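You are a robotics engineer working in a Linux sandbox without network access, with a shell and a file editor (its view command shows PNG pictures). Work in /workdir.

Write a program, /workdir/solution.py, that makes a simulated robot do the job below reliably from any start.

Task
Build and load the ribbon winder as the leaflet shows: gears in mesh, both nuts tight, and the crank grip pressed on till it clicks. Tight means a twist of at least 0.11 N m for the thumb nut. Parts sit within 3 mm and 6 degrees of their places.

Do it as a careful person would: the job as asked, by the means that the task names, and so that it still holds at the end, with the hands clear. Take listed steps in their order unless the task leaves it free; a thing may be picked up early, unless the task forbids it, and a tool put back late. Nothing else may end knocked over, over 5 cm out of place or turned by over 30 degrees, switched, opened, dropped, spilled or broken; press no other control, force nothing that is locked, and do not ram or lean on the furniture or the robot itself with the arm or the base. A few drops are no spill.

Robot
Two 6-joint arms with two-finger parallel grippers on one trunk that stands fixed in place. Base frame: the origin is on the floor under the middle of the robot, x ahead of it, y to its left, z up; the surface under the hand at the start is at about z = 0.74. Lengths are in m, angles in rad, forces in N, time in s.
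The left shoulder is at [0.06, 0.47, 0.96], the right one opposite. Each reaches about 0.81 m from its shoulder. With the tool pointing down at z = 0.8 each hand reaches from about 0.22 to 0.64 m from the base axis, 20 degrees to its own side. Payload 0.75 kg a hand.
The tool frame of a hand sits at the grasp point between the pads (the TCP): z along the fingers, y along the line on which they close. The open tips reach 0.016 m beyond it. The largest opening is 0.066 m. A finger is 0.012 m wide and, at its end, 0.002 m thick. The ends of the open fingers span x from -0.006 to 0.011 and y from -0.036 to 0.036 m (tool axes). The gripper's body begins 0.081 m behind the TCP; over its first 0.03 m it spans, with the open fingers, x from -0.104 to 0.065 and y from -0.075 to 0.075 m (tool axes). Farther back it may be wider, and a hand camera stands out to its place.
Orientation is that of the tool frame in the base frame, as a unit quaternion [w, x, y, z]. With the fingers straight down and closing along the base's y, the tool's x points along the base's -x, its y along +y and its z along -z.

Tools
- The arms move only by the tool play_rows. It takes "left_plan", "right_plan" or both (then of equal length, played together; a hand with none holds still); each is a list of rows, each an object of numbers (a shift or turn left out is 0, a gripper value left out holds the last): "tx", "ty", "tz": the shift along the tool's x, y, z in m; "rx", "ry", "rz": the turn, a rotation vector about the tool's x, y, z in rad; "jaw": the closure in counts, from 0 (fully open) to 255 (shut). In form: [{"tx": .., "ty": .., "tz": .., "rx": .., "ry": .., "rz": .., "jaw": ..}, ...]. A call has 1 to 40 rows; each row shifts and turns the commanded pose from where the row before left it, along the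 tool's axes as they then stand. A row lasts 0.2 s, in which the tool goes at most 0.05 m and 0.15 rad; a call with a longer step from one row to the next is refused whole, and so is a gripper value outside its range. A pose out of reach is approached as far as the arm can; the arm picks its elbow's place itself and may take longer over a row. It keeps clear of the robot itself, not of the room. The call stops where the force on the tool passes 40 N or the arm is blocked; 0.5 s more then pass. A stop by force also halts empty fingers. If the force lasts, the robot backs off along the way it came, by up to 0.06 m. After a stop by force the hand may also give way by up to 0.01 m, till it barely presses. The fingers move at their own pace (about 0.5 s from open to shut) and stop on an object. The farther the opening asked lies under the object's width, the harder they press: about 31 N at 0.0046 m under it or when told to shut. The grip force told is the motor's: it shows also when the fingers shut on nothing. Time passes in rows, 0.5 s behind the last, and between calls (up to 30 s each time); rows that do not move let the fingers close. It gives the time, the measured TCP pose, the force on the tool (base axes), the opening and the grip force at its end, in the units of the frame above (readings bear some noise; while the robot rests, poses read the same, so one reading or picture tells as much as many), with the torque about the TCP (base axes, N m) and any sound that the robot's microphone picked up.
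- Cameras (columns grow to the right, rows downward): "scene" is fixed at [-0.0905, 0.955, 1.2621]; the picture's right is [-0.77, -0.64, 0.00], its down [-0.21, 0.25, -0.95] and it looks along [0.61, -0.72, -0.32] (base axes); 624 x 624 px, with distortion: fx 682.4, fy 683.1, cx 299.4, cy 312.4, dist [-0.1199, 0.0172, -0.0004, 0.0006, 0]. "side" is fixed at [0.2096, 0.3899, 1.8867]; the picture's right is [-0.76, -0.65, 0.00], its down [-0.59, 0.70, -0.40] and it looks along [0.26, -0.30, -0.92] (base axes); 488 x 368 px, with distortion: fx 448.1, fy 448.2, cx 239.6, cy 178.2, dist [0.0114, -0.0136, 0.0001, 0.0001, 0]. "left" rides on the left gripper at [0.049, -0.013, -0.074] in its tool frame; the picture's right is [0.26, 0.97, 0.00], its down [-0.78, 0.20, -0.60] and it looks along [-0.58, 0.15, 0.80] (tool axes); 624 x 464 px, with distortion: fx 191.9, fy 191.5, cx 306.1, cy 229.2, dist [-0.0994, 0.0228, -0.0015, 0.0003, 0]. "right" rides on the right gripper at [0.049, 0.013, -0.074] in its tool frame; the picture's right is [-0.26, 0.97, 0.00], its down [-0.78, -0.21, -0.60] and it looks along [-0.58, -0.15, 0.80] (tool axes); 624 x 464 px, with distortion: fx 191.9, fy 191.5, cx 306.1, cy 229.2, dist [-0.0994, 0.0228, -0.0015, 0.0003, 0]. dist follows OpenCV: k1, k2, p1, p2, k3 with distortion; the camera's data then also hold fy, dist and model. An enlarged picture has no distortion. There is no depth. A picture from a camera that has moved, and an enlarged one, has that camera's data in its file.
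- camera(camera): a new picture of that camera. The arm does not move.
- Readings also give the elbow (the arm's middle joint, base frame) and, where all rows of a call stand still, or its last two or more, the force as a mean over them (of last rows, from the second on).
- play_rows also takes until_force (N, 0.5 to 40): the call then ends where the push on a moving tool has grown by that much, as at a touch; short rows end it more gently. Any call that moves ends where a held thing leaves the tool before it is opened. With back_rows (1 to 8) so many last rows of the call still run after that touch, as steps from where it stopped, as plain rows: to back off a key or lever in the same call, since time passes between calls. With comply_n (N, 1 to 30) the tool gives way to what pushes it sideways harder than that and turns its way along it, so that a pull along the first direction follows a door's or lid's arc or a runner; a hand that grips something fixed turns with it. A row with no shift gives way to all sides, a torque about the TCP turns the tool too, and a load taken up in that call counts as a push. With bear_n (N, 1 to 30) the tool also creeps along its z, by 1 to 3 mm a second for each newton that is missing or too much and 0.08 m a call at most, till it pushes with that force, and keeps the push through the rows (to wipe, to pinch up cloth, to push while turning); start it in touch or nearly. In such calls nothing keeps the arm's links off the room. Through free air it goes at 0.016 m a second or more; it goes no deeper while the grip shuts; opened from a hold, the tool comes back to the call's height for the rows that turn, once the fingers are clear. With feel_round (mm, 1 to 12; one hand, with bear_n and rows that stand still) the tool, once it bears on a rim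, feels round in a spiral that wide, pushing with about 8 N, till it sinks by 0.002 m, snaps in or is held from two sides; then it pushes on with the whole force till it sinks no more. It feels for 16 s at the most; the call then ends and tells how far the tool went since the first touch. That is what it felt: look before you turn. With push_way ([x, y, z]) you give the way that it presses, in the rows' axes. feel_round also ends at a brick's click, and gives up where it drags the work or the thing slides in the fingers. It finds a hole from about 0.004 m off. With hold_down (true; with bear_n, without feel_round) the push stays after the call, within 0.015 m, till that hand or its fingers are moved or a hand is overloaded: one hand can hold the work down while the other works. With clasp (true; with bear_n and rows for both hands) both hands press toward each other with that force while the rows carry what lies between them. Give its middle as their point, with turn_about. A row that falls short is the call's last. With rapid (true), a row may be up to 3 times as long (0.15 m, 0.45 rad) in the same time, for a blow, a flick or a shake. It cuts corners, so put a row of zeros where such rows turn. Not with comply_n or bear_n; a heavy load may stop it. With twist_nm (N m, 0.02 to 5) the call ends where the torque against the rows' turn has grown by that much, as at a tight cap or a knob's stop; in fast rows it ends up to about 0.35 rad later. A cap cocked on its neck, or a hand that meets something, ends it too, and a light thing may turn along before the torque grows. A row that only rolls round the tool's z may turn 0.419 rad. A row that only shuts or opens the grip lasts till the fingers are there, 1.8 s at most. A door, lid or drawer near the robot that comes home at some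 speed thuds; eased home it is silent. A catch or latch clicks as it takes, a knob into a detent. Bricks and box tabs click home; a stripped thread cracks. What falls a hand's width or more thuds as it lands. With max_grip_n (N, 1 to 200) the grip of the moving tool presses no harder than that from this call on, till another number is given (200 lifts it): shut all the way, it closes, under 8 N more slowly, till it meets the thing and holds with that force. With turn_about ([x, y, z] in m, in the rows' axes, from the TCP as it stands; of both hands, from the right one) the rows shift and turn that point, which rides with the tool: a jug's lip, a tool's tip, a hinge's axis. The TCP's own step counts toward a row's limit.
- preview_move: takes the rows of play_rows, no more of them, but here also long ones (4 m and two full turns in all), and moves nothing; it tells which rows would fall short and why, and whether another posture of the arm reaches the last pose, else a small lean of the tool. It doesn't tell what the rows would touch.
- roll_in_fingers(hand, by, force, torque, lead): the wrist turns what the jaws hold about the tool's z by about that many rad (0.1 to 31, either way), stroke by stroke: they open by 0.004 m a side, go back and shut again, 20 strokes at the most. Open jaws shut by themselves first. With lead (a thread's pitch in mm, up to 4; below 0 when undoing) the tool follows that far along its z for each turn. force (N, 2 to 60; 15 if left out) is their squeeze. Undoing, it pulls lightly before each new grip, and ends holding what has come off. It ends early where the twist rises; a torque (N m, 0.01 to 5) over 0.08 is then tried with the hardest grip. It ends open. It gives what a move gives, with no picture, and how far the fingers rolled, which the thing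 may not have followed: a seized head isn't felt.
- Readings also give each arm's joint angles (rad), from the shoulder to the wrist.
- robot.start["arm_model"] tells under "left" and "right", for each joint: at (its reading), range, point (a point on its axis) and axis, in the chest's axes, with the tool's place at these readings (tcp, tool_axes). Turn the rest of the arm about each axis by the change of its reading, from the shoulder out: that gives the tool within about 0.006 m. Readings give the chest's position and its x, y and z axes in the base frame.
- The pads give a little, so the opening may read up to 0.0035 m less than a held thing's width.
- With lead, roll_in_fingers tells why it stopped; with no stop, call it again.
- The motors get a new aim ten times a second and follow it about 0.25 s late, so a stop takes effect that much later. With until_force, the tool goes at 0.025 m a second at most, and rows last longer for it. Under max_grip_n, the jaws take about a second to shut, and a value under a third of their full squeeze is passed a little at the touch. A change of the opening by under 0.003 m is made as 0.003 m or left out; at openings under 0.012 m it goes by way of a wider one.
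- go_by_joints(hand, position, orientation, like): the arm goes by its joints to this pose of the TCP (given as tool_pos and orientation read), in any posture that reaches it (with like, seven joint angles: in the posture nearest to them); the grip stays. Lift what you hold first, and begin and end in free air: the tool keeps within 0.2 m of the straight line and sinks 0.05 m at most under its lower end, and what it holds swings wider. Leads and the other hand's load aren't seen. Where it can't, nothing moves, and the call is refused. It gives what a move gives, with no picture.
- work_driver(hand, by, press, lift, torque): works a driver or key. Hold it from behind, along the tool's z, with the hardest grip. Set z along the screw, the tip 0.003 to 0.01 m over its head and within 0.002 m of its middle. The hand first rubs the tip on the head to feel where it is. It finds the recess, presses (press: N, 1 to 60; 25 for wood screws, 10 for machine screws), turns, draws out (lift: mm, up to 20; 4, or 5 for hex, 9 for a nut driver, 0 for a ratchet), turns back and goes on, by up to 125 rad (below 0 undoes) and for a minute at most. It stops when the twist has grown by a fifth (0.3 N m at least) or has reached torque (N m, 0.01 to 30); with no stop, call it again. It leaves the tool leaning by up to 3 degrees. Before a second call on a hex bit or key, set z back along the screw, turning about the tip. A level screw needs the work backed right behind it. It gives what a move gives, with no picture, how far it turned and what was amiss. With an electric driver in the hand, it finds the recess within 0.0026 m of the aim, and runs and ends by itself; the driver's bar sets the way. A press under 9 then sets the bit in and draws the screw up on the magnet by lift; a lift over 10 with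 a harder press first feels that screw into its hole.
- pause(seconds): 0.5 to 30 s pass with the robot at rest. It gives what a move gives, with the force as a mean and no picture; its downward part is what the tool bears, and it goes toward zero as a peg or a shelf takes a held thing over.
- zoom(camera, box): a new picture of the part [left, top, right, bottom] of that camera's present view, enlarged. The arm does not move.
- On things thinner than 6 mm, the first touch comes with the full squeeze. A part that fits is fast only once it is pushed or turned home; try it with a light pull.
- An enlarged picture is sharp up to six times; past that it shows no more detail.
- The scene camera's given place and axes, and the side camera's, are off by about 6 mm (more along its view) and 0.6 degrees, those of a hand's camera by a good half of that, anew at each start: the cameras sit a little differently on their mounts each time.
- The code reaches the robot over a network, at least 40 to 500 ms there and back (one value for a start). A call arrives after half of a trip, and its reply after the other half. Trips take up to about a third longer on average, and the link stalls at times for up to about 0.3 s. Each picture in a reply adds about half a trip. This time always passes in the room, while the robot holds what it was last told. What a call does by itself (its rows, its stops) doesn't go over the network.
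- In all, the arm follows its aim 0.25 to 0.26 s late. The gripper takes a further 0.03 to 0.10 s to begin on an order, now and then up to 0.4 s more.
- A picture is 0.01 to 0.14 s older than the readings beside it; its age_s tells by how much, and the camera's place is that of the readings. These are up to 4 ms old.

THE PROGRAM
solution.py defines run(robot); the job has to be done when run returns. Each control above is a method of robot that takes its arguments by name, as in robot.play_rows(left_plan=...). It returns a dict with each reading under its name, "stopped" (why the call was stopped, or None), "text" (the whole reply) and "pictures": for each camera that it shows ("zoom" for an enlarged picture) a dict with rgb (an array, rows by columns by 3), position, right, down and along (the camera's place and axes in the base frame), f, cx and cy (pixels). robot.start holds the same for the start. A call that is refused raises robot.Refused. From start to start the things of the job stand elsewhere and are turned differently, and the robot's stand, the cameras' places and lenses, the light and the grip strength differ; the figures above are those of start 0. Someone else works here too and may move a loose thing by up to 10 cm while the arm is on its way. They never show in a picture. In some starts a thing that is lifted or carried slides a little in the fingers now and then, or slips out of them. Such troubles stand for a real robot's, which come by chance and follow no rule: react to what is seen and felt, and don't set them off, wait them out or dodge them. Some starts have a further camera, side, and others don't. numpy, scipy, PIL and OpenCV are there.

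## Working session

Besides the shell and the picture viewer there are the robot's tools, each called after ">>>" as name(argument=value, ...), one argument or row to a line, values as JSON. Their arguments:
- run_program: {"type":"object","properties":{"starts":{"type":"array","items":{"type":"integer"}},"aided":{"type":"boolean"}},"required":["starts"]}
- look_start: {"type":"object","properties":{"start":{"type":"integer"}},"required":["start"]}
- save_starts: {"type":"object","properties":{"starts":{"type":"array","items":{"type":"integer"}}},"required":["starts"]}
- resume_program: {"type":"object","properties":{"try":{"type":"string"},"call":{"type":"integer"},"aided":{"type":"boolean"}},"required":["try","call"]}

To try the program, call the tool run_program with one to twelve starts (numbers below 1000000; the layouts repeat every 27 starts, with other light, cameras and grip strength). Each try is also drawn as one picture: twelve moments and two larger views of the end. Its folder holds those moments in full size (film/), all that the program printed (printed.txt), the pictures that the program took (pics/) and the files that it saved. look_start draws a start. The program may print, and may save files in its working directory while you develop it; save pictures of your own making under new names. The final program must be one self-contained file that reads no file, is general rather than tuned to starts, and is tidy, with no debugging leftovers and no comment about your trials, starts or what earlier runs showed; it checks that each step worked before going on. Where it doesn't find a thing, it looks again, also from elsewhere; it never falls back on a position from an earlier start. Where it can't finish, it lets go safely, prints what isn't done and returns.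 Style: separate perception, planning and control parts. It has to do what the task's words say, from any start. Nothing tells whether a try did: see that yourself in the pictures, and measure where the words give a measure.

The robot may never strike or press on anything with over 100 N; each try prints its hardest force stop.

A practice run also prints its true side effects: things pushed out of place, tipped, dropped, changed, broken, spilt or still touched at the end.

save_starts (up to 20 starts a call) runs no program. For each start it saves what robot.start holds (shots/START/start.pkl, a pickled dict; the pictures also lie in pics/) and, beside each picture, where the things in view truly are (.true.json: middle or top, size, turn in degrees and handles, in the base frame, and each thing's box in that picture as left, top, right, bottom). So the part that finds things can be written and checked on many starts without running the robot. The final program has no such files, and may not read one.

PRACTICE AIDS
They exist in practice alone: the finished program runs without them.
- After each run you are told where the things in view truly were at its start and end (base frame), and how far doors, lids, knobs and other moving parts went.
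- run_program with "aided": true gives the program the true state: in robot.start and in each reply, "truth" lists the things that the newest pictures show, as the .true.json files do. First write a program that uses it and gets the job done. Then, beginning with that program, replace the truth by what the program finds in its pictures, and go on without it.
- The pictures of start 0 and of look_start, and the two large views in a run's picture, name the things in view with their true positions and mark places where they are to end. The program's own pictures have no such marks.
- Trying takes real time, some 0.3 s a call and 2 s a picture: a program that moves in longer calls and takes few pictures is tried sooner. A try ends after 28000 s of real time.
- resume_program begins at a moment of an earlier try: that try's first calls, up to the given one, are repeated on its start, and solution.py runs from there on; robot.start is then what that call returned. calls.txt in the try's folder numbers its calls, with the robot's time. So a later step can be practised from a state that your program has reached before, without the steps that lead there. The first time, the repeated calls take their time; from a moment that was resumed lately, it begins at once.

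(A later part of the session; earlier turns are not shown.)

View /tmp/a.png

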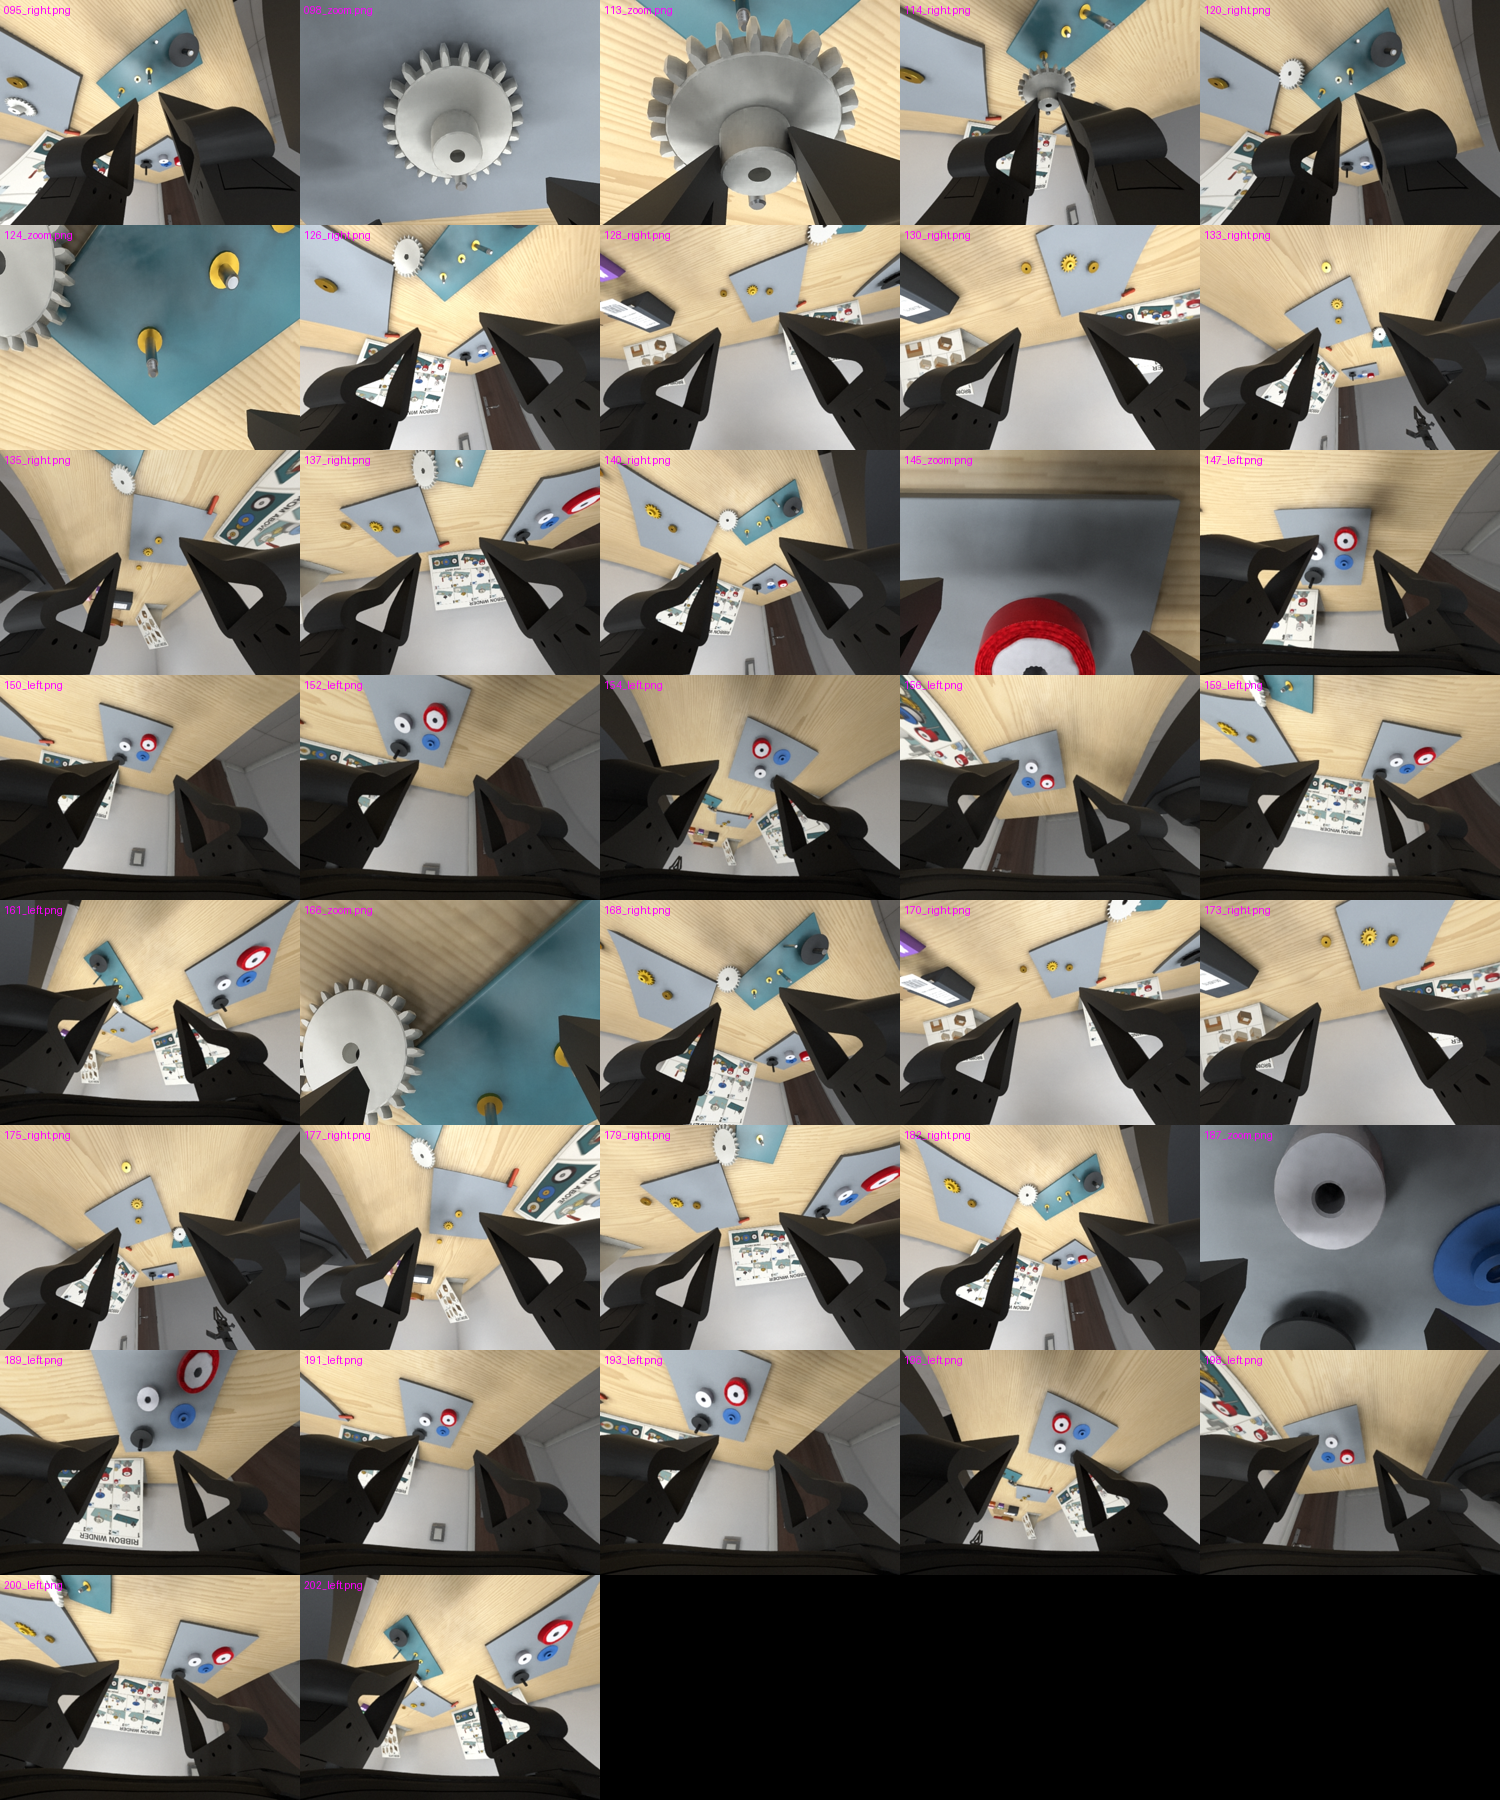

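```bash
cd /workdir; ls src dev; wc -l src/*; ls runs | tail -15
```

```text
dev:
basefit.py
build.sh
cal007.pkl
cal1.py
cal2.py
cases.py
cmds.py
dims.py
e10.py
e11.py
e12.py
e13.py
e14.py
e15.py
e16.py
e17.py
e18.py
e19.py
e2.py
e20.py
e21.py
e22.py
e23.py
e24.py
e3.py
e4.py
e5.py
e6.py
e7.py
e8.py
e9.py
final.py
fing.py
fing2.py
full.py
geo.py
geo2.py
heldgrip.py
jt.py
jumps.py
kin.py
load.py
logger.py
mkrest.sh
multi.py
pics.py
plans.py
probe.py
replay.py
rest.py
scenes007.pkl
sheet.py
show.py
sum.py
surv.py
sync.py
t.py
t10.py
t11.py
t12.py
t13.py
t14.py
t15.py
t16.py
t17.py
t18.py
t19.py
t2.py
t20.py
t21.py
t22.py
t23.py
t24.py
t3.py
t4.py
t5.py
t6.py
t7.py
t8.py
t9.py
towtest.py
tr.py
trace.py
vis.py
wr.py

src:
00_head.py
10_arm.py
20_shapes.py
25_scene.py
30_view.py
35_calib.py
40_fit.py
50_plan.py
60_control.py
70_job.py
   121 src/00_head.py
   134 src/10_arm.py
   243 src/20_shapes.py
   120 src/25_scene.py
   157 src/30_view.py
   133 src/35_calib.py
   377 src/40_fit.py
   379 src/50_plan.py
   236 src/60_control.py
   580 src/70_job.py
  2480 total
062_start237
062_start238
063_start227
064_start239
064_start240
064_start241
064_start242
064_start245
064_start247
064_start253
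064_start254
064_start255
064_start256
064_start263
064_start264
```

```bash
cd /workdir; cat src/70_job.py
```

```text
# ======================================================================================
# The job
# ======================================================================================

# Place, inward turn and tilt of the left hand for each picture of its half of the table; the right mirrors it.
SURVEY = [((0.42, 0.33, 0.98), 0, 25), ((0.52, 0.38, 0.95), 0, 25), ((0.50, 0.38, 0.96), 85, 10),
          ((0.50, 0.17, 0.96), -60, 5), ((0.45, 0.10, 0.95), 10, 25), ((0.36, 0.12, 0.96), 55, 10)]
FINGER_BOX = (180, 140, 440, 333)
STROKE = 2.6                # the wrist's roll either way when it runs a nut down
THREAD_START = 5 * MM       # a nut's height over its seat when it meets the thread
FIRM = 0.21                 # N m with the wrist's friction: the twist aimed at for a nut
TIGHT = 0.145               # the twist that will do, if reached twice, where the fingers slip sooner
HOVER = 0.1                 # the height at which a part is brought over the base
TEETH = 8 * MM              # a gear's height over its seat when its teeth are clear of the others
ATTEMPTS = 8


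@dataclass
class Load:
    """A part in a hand's fingers."""
    arm: Arm
    part: Part
    width: float
    held: np.ndarray       # the part's pose in the tool's frame

    @property
    def pose(self):
        return self.arm.pose @ self.held


class Job:
    """Takes the leaflet's steps in order, and checks each."""

    def __init__(self, robot):
        self.link = Link(robot)
        self.arms = {side: Arm(self.link, side) for side in SIDES}
        self.models = [arm.model for arm in self.arms.values()]
        self.scene = self.load = None
        self.to_do = [part.name for part in make_kit()]

    # ---- getting about ----

    def travel(self, arm, pose):
        """Takes the hand, with what it holds, over the things on the table to the pose."""
        part, points = None, np.zeros((0, 3))
        if self.load and self.load.arm is arm:
            part, points = self.load.part, apply(self.load.held, self.load.part.shape.skin[::3])
        arm.follow(plan_travel(arm.model, Room(self.scene.relief([part])), arm.pose, pose, arm.gap, points))

    def park(self, arm):
        rest = rest_pose(arm.side)
        if norm(rest[:3, 3] - arm.pose[:3, 3]) > 0.03:
            if self.scene:
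                self.travel(arm, rest)
            else:
                arm.swing(rest)

    def use(self, side):
        """The arm of that side, once the other is out of its way."""
        self.park(next(arm for arm in self.arms.values() if arm.side != side))
        return self.arms[side]

    # ---- looking ----

    def tour(self, arm):
        """Pictures of the arm's half of the table."""
        views, sign = [], SIDES[arm.side]
        for (x, y, z), yaw, tilt in SURVEY:
            arm.swing(hand_pose((x, sign * y, z), -sign * yaw * DEG, tilt * DEG))
            views.append(arm.look())
        return views

    def look_at_fingers(self, arm):
        """Finds the camera's mount from the open fingers against the bare table; gives the picture."""
        for y in (0.2, 0.32, 0.1):
            arm.model.errors[:] = 0
            arm.swing(hand_pose((0.27, SIDES[arm.side] * y, 0.9), 0, -0.2))
            view = arm.zoom(FINGER_BOX)
            if calibrate_mount(view):
                return view
        raise Trouble(f"the {arm.side} camera does not see its fingers")

    def survey(self):
        """Calibrates the arms and finds the things on the table."""
        finger_views, views = [], []
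        for side in SIDES:
            arm = self.use(side)
            finger_views.append(self.look_at_fingers(arm))
            own = self.tour(arm)
            balance_white(arm.model, own)
            views += own
        *boards, plate = calibrate_arms(self.models, finger_views, views)
        self.scene = read_scene(views, boards, plate)

    def search(self, part):
        """Looks for a part that is not where it was, first round there and then all over the table."""
        views = []
        near = sorted(SIDES, key=lambda side: norm(self.arms[side].pose[:3, 3] - self.scene.base[:3, 3]))
        for side in near:
            arm = self.use(side)
            arm.line(raised(arm.pose, max(0, self.scene.table + 0.16 - apply(arm.pose, PINCH)[2])))
            views += [arm.look()] + self.tour(arm)
            part.pose = find_part(views, self.scene, part)
            if part.pose is not None:
                return
        raise Trouble(f"the {part.name} is nowhere to be seen")

    def inspect(self, part, side, pose):
        """Looks closely at a part from the pose; False if it had to be searched for."""
        arm = self.use(side)
        arm.jaws(FULL_GAP)
        self.travel(arm, pose)
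        view = arm.zoom_on(part.centre + (part.radius + 0.012) * BALL)
        if part.shape is GRIP:
            self.scene.boards = fit_boards(view, self.scene, part)
        found = examine([view], self.scene, part)
        if found is None:
            part.give_up_place()
            self.search(part)
            return False
        part.pose = found
        return True

    def measure_base(self):
        """Measures the base from above, and looks further round if it isn't there."""
        side, pose = plan_look(self.scene, self.models, self.scene.base[:3, 3] + 0.09 * UP)
        arm = self.use(side)
        self.travel(arm, pose)
        views = [arm.look()]
        pose, share = find_base(views, self.scene)
        if share < 0.5:
            pose, share = find_base(views + self.tour(arm), self.scene)
        note("base", round(share, 2), pose)
        if share < 0.4:
            raise Trouble("the base is nowhere to be seen")
        self.scene.move_base(pose)

    def track_base(self, arm, view):
        """Updates the base's pose from a picture, with a wider one if it isn't where it was."""
        pose, share = fit_base([view], self.scene, self.scene.base)
        if share < 0.5:
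            pose, share = max((pose, share), find_base([view, arm.look()], self.scene), key=lambda fit: fit[1])
        note("base", round(share, 2), pose, twist_between(self.scene.base, pose))
        if share < 0.3:
            raise Trouble("the base is not where it was")
        self.scene.move_base(pose)

    # ---- handling ----

    def take(self, part, planner):
        """Picks the part up by the planner's move, after a close look; gives the move."""
        seen_from = None
        for _ in range(6):
            if part.pose is None:
                self.search(part)
            move = planner()
            if move is None and seen_from is not None:
                part.give_up_place()
                raise Trouble(f"the {part.name} lies where no hand can take it")
            if move is None:
                side, pose = plan_look(self.scene, self.models, part.centre)
            else:
                side, pose = move.take.model.side, raised(move.take.pose, 0.03)
            if seen_from is not None and seen_from[0] == side and norm((pose - seen_from[1])[:3, 3]) < 0.03:
                self.pinch(self.use(side), part, move.take)
                return move
            seen_from = (side, pose) if self.inspect(part, side, pose) else None
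        raise Trouble(f"the {part.name} could not be made out")

    def pinch(self, arm, part, take):
        """Goes down on the part, grips it and lifts it."""
        arm.jaws(take.opening)
        top = apply(part.pose, part.shape.skin)[:, 2].max()
        over = raised(take.pose, max(top - apply(take.pose, PINCH)[2] + 0.004, 0.008))
        self.travel(arm, over)
        arm.settle(over, within=MM)
        arm.line(raised(take.pose, 2 * MM), 0.004)
        arm.settle(take.pose, within=MM, tries=2)
        note("take", part.name, twist_between(arm.pose, take.pose), take.width, take.opening, take.pose)
        if arm.lower(take.pose, 0.004) > 0.009:
            raise Trouble(f"the fingers did not get down to the {part.name}")
        arm.jaws(0, part.squeeze)
        note("gap", arm.gap)
        if not -part.give * MM < arm.gap - take.width < 0.004:
            part.misses += 1
            if part.misses % 2 == 0:
                part.give_up_place()
            raise Trouble(f"the {part.name} was missed")
        held = inv(arm.pose) @ take.swung
        held[1, 3] -= apply(held, apply(take.grasp, PINCH) * UP)[1]
        self.load, part.mounted = Load(arm, part, take.width, held), False
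        arm.line(raised(arm.pose, 0.02), 0.008)

    def let_go(self):
        load, self.load = self.load, None
        load.part.pose = load.pose
        load.arm.jaws(load.width + OPENING)
        load.arm.line(raised(load.arm.pose, 0.03), 0.008)

    def sight(self, around=()):
        """Measures how the part sits in the fingers, in a picture that takes in some other points too."""
        load = self.load
        view = load.arm.zoom_on(np.vstack([apply(load.pose, load.part.shape.skin[::7] * 1.1), *around]))
        load.held, share = fit_held(view, load.part, load.held)
        note("held", load.part.name, round(share, 2), load.pose)
        if share < 0.25:
            raise Trouble(f"the {load.part.name} is not seen in the fingers")
        load.part.pose = load.pose
        return view

    def set_down(self, put, goal, keep_out=nowhere):
        """Carries the load to a free place and lets it go there."""
        load = self.load
        arm, part = load.arm, load.part
        for _ in range(3):
            self.travel(arm, raised(put, 0.02))
            self.sight()
            planned, put = put, aligned(put, load.held, goal)
            if norm(twist_between(planned, put)[:3]) < 5 * DEG:
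                break
            tiers = staging_tiers(self.scene, self.models, part, keep_out)
            put, goal = plan_put(self.scene, arm.model, part, load.held, load.width, tiers)
        arm.line(raised(put, 0.004), 0.006)
        arm.settle(raised(put, 0.004), within=MM)
        arm.lower(raised(put, -0.001), 0.004)
        self.let_go()
        if lean_of(part.pose) < (part.rights_from + 5) * DEG:
            part.pose = frame(rz(yaw_of(part.pose)), part.pose[:3, 3])
        part.pose = self.scene.ground().resting(part.shape, part.pose)

    def clear_away(self, part, keep_out):
        """Moves a part out of the area that keep_out tells."""
        move = self.take(part, lambda: plan_staging(self.scene, self.models, part, keep_out))
        self.set_down(move.put, move.goal, keep_out)

    def bring_base(self):
        """Pulls the base to where the hands reach its posts, after clearing its way."""
        begun = any(part.mounted for part in self.scene.parts)
        for tows in range(5):
            if base_in_reach(self.models, self.scene.base, 0.028 if begun or tows > 2 else 0.012):
                return
            way = plan_drag(self.scene, self.models)

            def swept(points, margin):
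                return np.any([plate_covers(pose, points, margin) for pose in way], 0)

            for part in self.scene.parts:
                if part.pose is not None and not part.mounted and swept(part.centre, part.radius + 0.015):
                    self.clear_away(part, swept)
            self.tow(way)
        raise Trouble("the base could not be brought within reach")

    def tow(self, way):
        """Pulls the base along the way by a bare post, and measures where it has got to."""
        side, grasp = plan_towing_grasp(self.scene, self.models)
        arm = self.use(side)
        arm.jaws(0.024)
        self.travel(arm, raised(grasp, 0.05))
        before = self.scene.base
        self.track_base(arm, arm.look())
        pose = self.scene.base
        if norm((pose - before)[:3, 3]) > 0.01:
            return
        grasp = shift(*(pose - before)[:3, 3]) @ grasp
        arm.line(raised(grasp, 0.04), 0.008)
        arm.line(grasp, 0.008)
        arm.settle(grasp, within=MM)
        arm.jaws(0)
        note("gap", arm.gap)
        start, post = arm.pose, self.scene.tow_post()
        arm.haul([towing_pose(arm.model, start, apply(pose, post), apply(step, post)) for step in way])
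        towed = arm.pose @ inv(start) @ pose
        self.scene.move_base(frame(rz(yaw_of(towed)), (*towed[:2, 3], pose[2, 3])))
        arm.jaws(0.024)
        arm.line(raised(arm.pose, 0.07), 0.01)
        self.measure_base()

    # ---- putting parts on their posts ----

    def fetch(self, part):
        """Brings the part over its post, by way of handier places if need be."""
        for _ in range(6):
            move = self.take(part, lambda: plan_fetch(self.scene, self.models, part))
            if not move.staging:
                break
            self.set_down(move.put, move.goal)
        else:
            raise Trouble(f"the {part.name} cannot be brought to its post")
        load = self.load
        self.travel(load.arm, raised(move.put, HOVER - part.post[2] * MM))
        self.sight()
        self.track_base(load.arm, load.arm.look())
        put, _ = plan_put(self.scene, load.arm.model, part, load.held, load.width, [[(self.scene.seat(part), 0)]])
        self.travel(load.arm, raised(put, part.hover))

    def height(self):
        """How high the load is over its seat."""
        return (inv(self.scene.seat(self.load.part)) @ self.load.pose)[2, 3]

    def aim(self):
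        """Brings the load just over its post, as one picture shows both; gives the tool's pose at the seat."""
        arm, part = self.load.arm, self.load.part
        top = raised(self.scene.seat(part), part.rise)[:3, 3]
        self.track_base(arm, self.sight([top + 0.03 * BALL, top - 0.03 * UP + 0.04 * BALL]))
        seat, held = self.scene.seat(part), self.load.held
        if part.shape is NUT:
            if lean_of(held) < 172 * DEG or norm(held[:2, 3]) > 0.004:
                raise Trouble(f"the {part.name} sits askew in the fingers")
            held = frame(ry(np.pi), held[:3, 3])
        seated = aligned(arm.pose, held, seat)
        if part.shape is GRIP:
            arm.settle(raised(seated, part.hover), held[:3, 3], MM)
        arm.line(raised(seated, part.rise + 0.003), 0.004)
        arm.settle(raised(seated, part.rise + 0.003), held[:3, 3], 0.6 * MM)
        note("offer", (inv(seat) @ self.load.pose)[:3, 3] - part.rise * UP)
        return seated

    def back_off(self):
        """Lifts the load clear of its post."""
        arm = self.load.arm
        arm.line(raised(arm.pose, 0.003), 0.003, free=False)
        arm.line(raised(arm.pose, self.load.part.hover - self.height()), 0.004)

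    def enter(self):
        """Starts the load on its post; gives the tool's pose at the seat."""
        arm, rise = self.load.arm, self.load.part.rise
        for _ in range(4):
            seated = self.aim()
            for depth in (0.003, 0.007):
                arm.line(raised(seated, rise - depth), 0.003, free=False)
            note("entry", (self.height() - rise) / MM, arm.force)
            if self.height() > rise - 0.004:
                arm.feel()
                note("felt", (self.height() - rise) / MM, arm.force)
            if -0.004 < self.height() < rise - 0.004:
                return seated
            self.back_off()
        raise Trouble(f"the {self.load.part.name} does not go onto its post")

    def slide_home(self, seated):
        """Lowers the load along its post. Where it hangs it is wiggled; where teeth stand on teeth it is turned."""
        arm, part, stalls = self.load.arm, self.load.part, 0
        post, geared = self.scene.seat(part)[:3, 3], part.shape in (SMALL_GEAR, SPINDLE)
        while self.height() > 1.5 * MM and stalls < 3 + geared:
            before = self.height()
            if geared and stalls > 1 and before < TEETH:
                for turn in (0, 0.14):
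                    seated = swivelled(seated, post, turn)
                    arm.line(raised(seated, TEETH), 0.004, free=False)
            goal = raised(seated, max(before - 0.009, -0.002) - 0.002 * min(stalls, 2))
            if stalls:
                arm.wiggle(goal, post, 0.1 * min(stalls, 2))
            else:
                arm.line(goal, 0.004, free=False)
            stalls = stalls + 1 if self.height() > before - 2 * MM else 0
            note("slide", (inv(self.scene.seat(self.load.part)) @ self.load.pose)[:3, 3], arm.force)

    def slip_on(self, part):
        """Fits a part that only slides onto its post."""
        if not self.scene.is_seated(part):
            self.fetch(part)
            self.slide_home(self.enter())
            if self.height() > 2 * TEETH:
                self.back_off()
                self.slide_home(self.enter())
            arm = self.load.arm
            self.let_go()
            self.check_seat(arm, part)

    def look_at_post(self, arm, part, enough):
        """Finds whether enough of the part's edges show on its post, and how high it is."""
        seat = self.scene.seat(part)
        part.mounted = False
        view = arm.zoom_on(np.vstack([apply(seat, part.middle) + (part.radius + 0.02) * BALL,
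                                      (*seat[:2, 3], self.scene.table) + 0.04 * BALL]))
        self.track_base(arm, view)
        pose, share = fit_on_post(view, self.scene, part)
        note("check", part.name, round(share, 2), pose, inv(self.scene.seat(part)) @ pose)
        part.pose, part.mounted = (pose, True) if share > enough else (None, False)

    def check_seat(self, arm, part):
        self.look_at_post(arm, part, 0.27)
        if not self.scene.is_seated(part):
            raise Trouble(f"the {part.name} does not sit in its place")
        seat = self.scene.seat(part)
        part.pose = seat @ frame(rz(yaw_of(inv(seat) @ part.pose)))

    # ---- the nuts ----

    def start_nut(self):
        """Sets the nut on its stud and turns it till it bears a light pull."""
        arm, rise = self.load.arm, self.load.part.rise
        for _ in range(5):
            arm.roll(-STROKE - arm.joints[5])
            seated = self.aim()
            arm.line(raised(seated, rise - 0.002), 0.003, free=False)
            for sway in (3.5 * MM, 4.5 * MM):
                arm.bear(raised(seated, THREAD_START - MM), 3, sway)
                note("entry", (self.height() - rise) / MM, arm.force)
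                if self.height() < rise - 4.5 * MM:
                    break
            arm.roll(STROKE - arm.joints[5])
            rest = arm.pose
            arm.line(raised(rest, 0.007), 0.003, free=False)
            note("pull", twist_between(rest, arm.pose), arm.force)
            lift = (arm.pose - rest)[2, 3]
            if lift < 3.5 * MM:
                arm.line(raised(arm.pose, -lift), 0.003, free=False)
                return
            self.back_off()
        raise Trouble(f"the {self.load.part.name} does not take the thread")

    def regrip(self, arm, part, roll):
        """Opens the fingers, winds the wrist back to the roll, finds the nut and takes it anew."""
        width, height = np.array(part.pinch) * MM
        arm.jaws(width + OPENING)
        arm.roll(roll - arm.joints[5])
        pose, share = fit_nut(arm.zoom_on(part.centre + 0.028 * BALL), self.scene, part)
        note("examine", part.name, round(share, 2), pose, (pose - part.pose)[:3, 3])
        if share < 0.35:
            part.pose, part.mounted = None, False
            raise Trouble(f"the {part.name} is not seen on its stud")
        self.scene.move_base(shift(*(pose - part.pose)[:2, 3], 0) @ self.scene.base)
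        part.pose = frame(part.pose[:3, :3], pose[:3, 3])
        grasp = frame(turn_onto(arm.pose[:3, 2], -UP) @ arm.pose[:3, :3], pose[:3, 3] + (height - 2 * MM + TIP) * UP)
        if (arm.pose - grasp)[2, 3] > 5 * MM:
            arm.settle(raised(grasp, 0.014), TIP * UP, MM)
        arm.settle(grasp, TIP * UP, 0.9 * MM)
        note("offer", apply(arm.pose, TIP * UP) - pose[:3, 3])
        arm.jaws(0)
        if abs(arm.gap - width) > 0.003:
            raise Trouble(f"the fingers lost the {part.name}")

    def screw_on(self, part):
        """Starts a nut on its stud, runs it down stroke by stroke and tightens it."""
        if part.mounted:
            arm = self.use("right")
            arm.jaws(part.pinch[0] * MM + OPENING)
            self.travel(arm, hand_pose(part.centre + 0.015 * UP, bearing(part.centre - arm.model.shoulder)))
        else:
            self.fetch(part)
            self.start_nut()
            arm, self.load = self.load.arm, None
            part.pose, part.mounted = raised(self.scene.seat(part), THREAD_START), True
        twists = []
        for _ in range(16):
            self.regrip(arm, part, -STROKE)
            stopped = arm.roll(STROKE - arm.joints[5], twist_nm=0.12)
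            note("stroke", arm.joints[5], arm.twist, arm.force, apply(inv(self.scene.seat(part)) @ arm.pose, TIP * UP), arm.gap)
            if stopped:
                twists.append(self.wrench(arm, part))
                if twists[-1] > FIRM or sum(twist > TIGHT for twist in twists) > 1:
                    break
        else:
            raise Trouble(f"the {part.name} does not get tight")
        arm.jaws(part.pinch[0] * MM + OPENING)
        arm.line(raised(arm.pose, 0.03), 0.008)
        self.check_seat(arm, part)

    def wrench(self, arm, part):
        """Twists the nut slowly with the full grip; gives the greatest twist that it bore."""
        self.regrip(arm, part, -0.1)
        twists, most = [], 0
        for _ in range(22):
            arm.roll(0.02, 0.015)
            twists.append(arm.twist)
            most = max(most, sum(twists[-3:]) / 3)
            if most > FIRM:
                break
        note("wrench", most, _)
        return most

    # ---- the crank grip ----

    def measure_pin(self):
        """Finds how the large gear is turned, from two sides."""
        gear, arm, views = self.scene.parts[0], self.use("right"), []
        arm.jaws(FULL_GAP)
        for turn in (-0.9, 0.9):
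            self.travel(arm, hand_pose(gear.centre + 0.045 * UP, bearing(gear.centre - arm.model.shoulder) + turn))
            views.append(arm.zoom_on(gear.centre + 0.045 * BALL))
            self.track_base(arm, views[-1])
        gear.pose = fit_pin(views, self.scene, gear)
        note("check", gear.name, gear.pose)

    def press_on(self, part):
        """Sets the grip on the crank's pin and presses ever harder till it clicks."""
        if not part.mounted:
            self.measure_pin()
        self.fetch(part)
        arm, self.link.heard = self.load.arm, ""
        seated = self.enter()
        arm.line(raised(seated, MM), 0.003, free=False)
        for force, sway in ((4, 0), (7, 3), (9, 3.5), (11, 3.5), (13, 4)):
            touching = raised(seated, (arm.pose - seated)[2, 3])
            arm.bear(touching, force, sway * MM)
            arm.bear(touching, 0)
            if "snap" in self.link.heard or "click" in self.link.heard:
                self.let_go()
                part.mounted = True
                return
        raise Trouble(f"the {part.name} does not click")

    # ---- the whole ----

    def put_aside(self):
        """Sets the load down on a free place."""
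        arm, part = self.load.arm, self.load.part
        arm.line(raised(arm.pose, 0.003), 0.003, free=False)
        self.sight()
        tiers = staging_tiers(self.scene, self.models, part, nowhere)
        self.set_down(*plan_put(self.scene, arm.model, part, self.load.held, self.load.width, tiers))

    def free_hands(self):
        """Leaves both hands empty and clear of the work, whatever went before."""
        for arm in self.arms.values():
            if self.load and self.load.arm is arm:
                if arm.gap > 0.4 * self.load.width:
                    try:
                        self.put_aside()
                    except MISHAPS as trouble:
                        print(f"{trouble}; letting go where it is")
                if self.load:
                    self.load.part.pose, self.load = None, None
            clear = self.scene.table + 0.12 - apply(arm.pose, PINCH)[2] if self.scene else 0
            if clear > 0:
                arm.jaws(arm.gap + OPENING)
                arm.line(raised(arm.pose, clear), 0.008, free=False)
            arm.unwind(rest_pose(arm.side))

    def recover(self, part):
        """Frees the hands, measures the base and, if the part is lost, looks whether it is on its post."""
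        self.free_hands()
        self.measure_base()
        if part.pose is None:
            side, pose = plan_look(self.scene, self.models, raised(self.scene.seat(part), part.rise)[:3, 3])
            arm = self.use(side)
            arm.jaws(FULL_GAP)
            self.travel(arm, raised(pose, 2 * part.middle[2] - 0.015))
            self.look_at_post(arm, part, 0.38)

    def mount(self, part):
        """Puts a part in its place, starting afresh after each mishap."""
        method = {NUT: self.screw_on, GRIP: self.press_on}.get(part.shape, self.slip_on)
        for attempt in range(ATTEMPTS):
            try:
                if attempt:
                    self.recover(part)
                self.bring_base()
                return method(part)
            except MISHAPS as trouble:
                note("trouble", str(trouble))
                print(f"{part.name}, attempt {attempt + 1}: {trouble}")
        raise Trouble(f"the {part.name} could not be fitted")

    def build(self):
        try:
            self.survey()
        except MISHAPS as trouble:
            print(f"{trouble}; looking again")
            self.survey()
        for part in self.scene.parts:
            self.mount(part)
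            self.to_do.remove(part.name)

    def finish(self):
        self.free_hands()
        for arm in self.arms.values():
            self.park(arm)


def run(robot):
    job = Job(robot)
    for step in (job.build, job.finish):
        try:
            step()
        except MISHAPS as trouble:
            print(f"Stopped: {trouble}.")
    print(f"Not done: {', '.join(job.to_do)}." if job.to_do else "The winder is built and loaded.")
```

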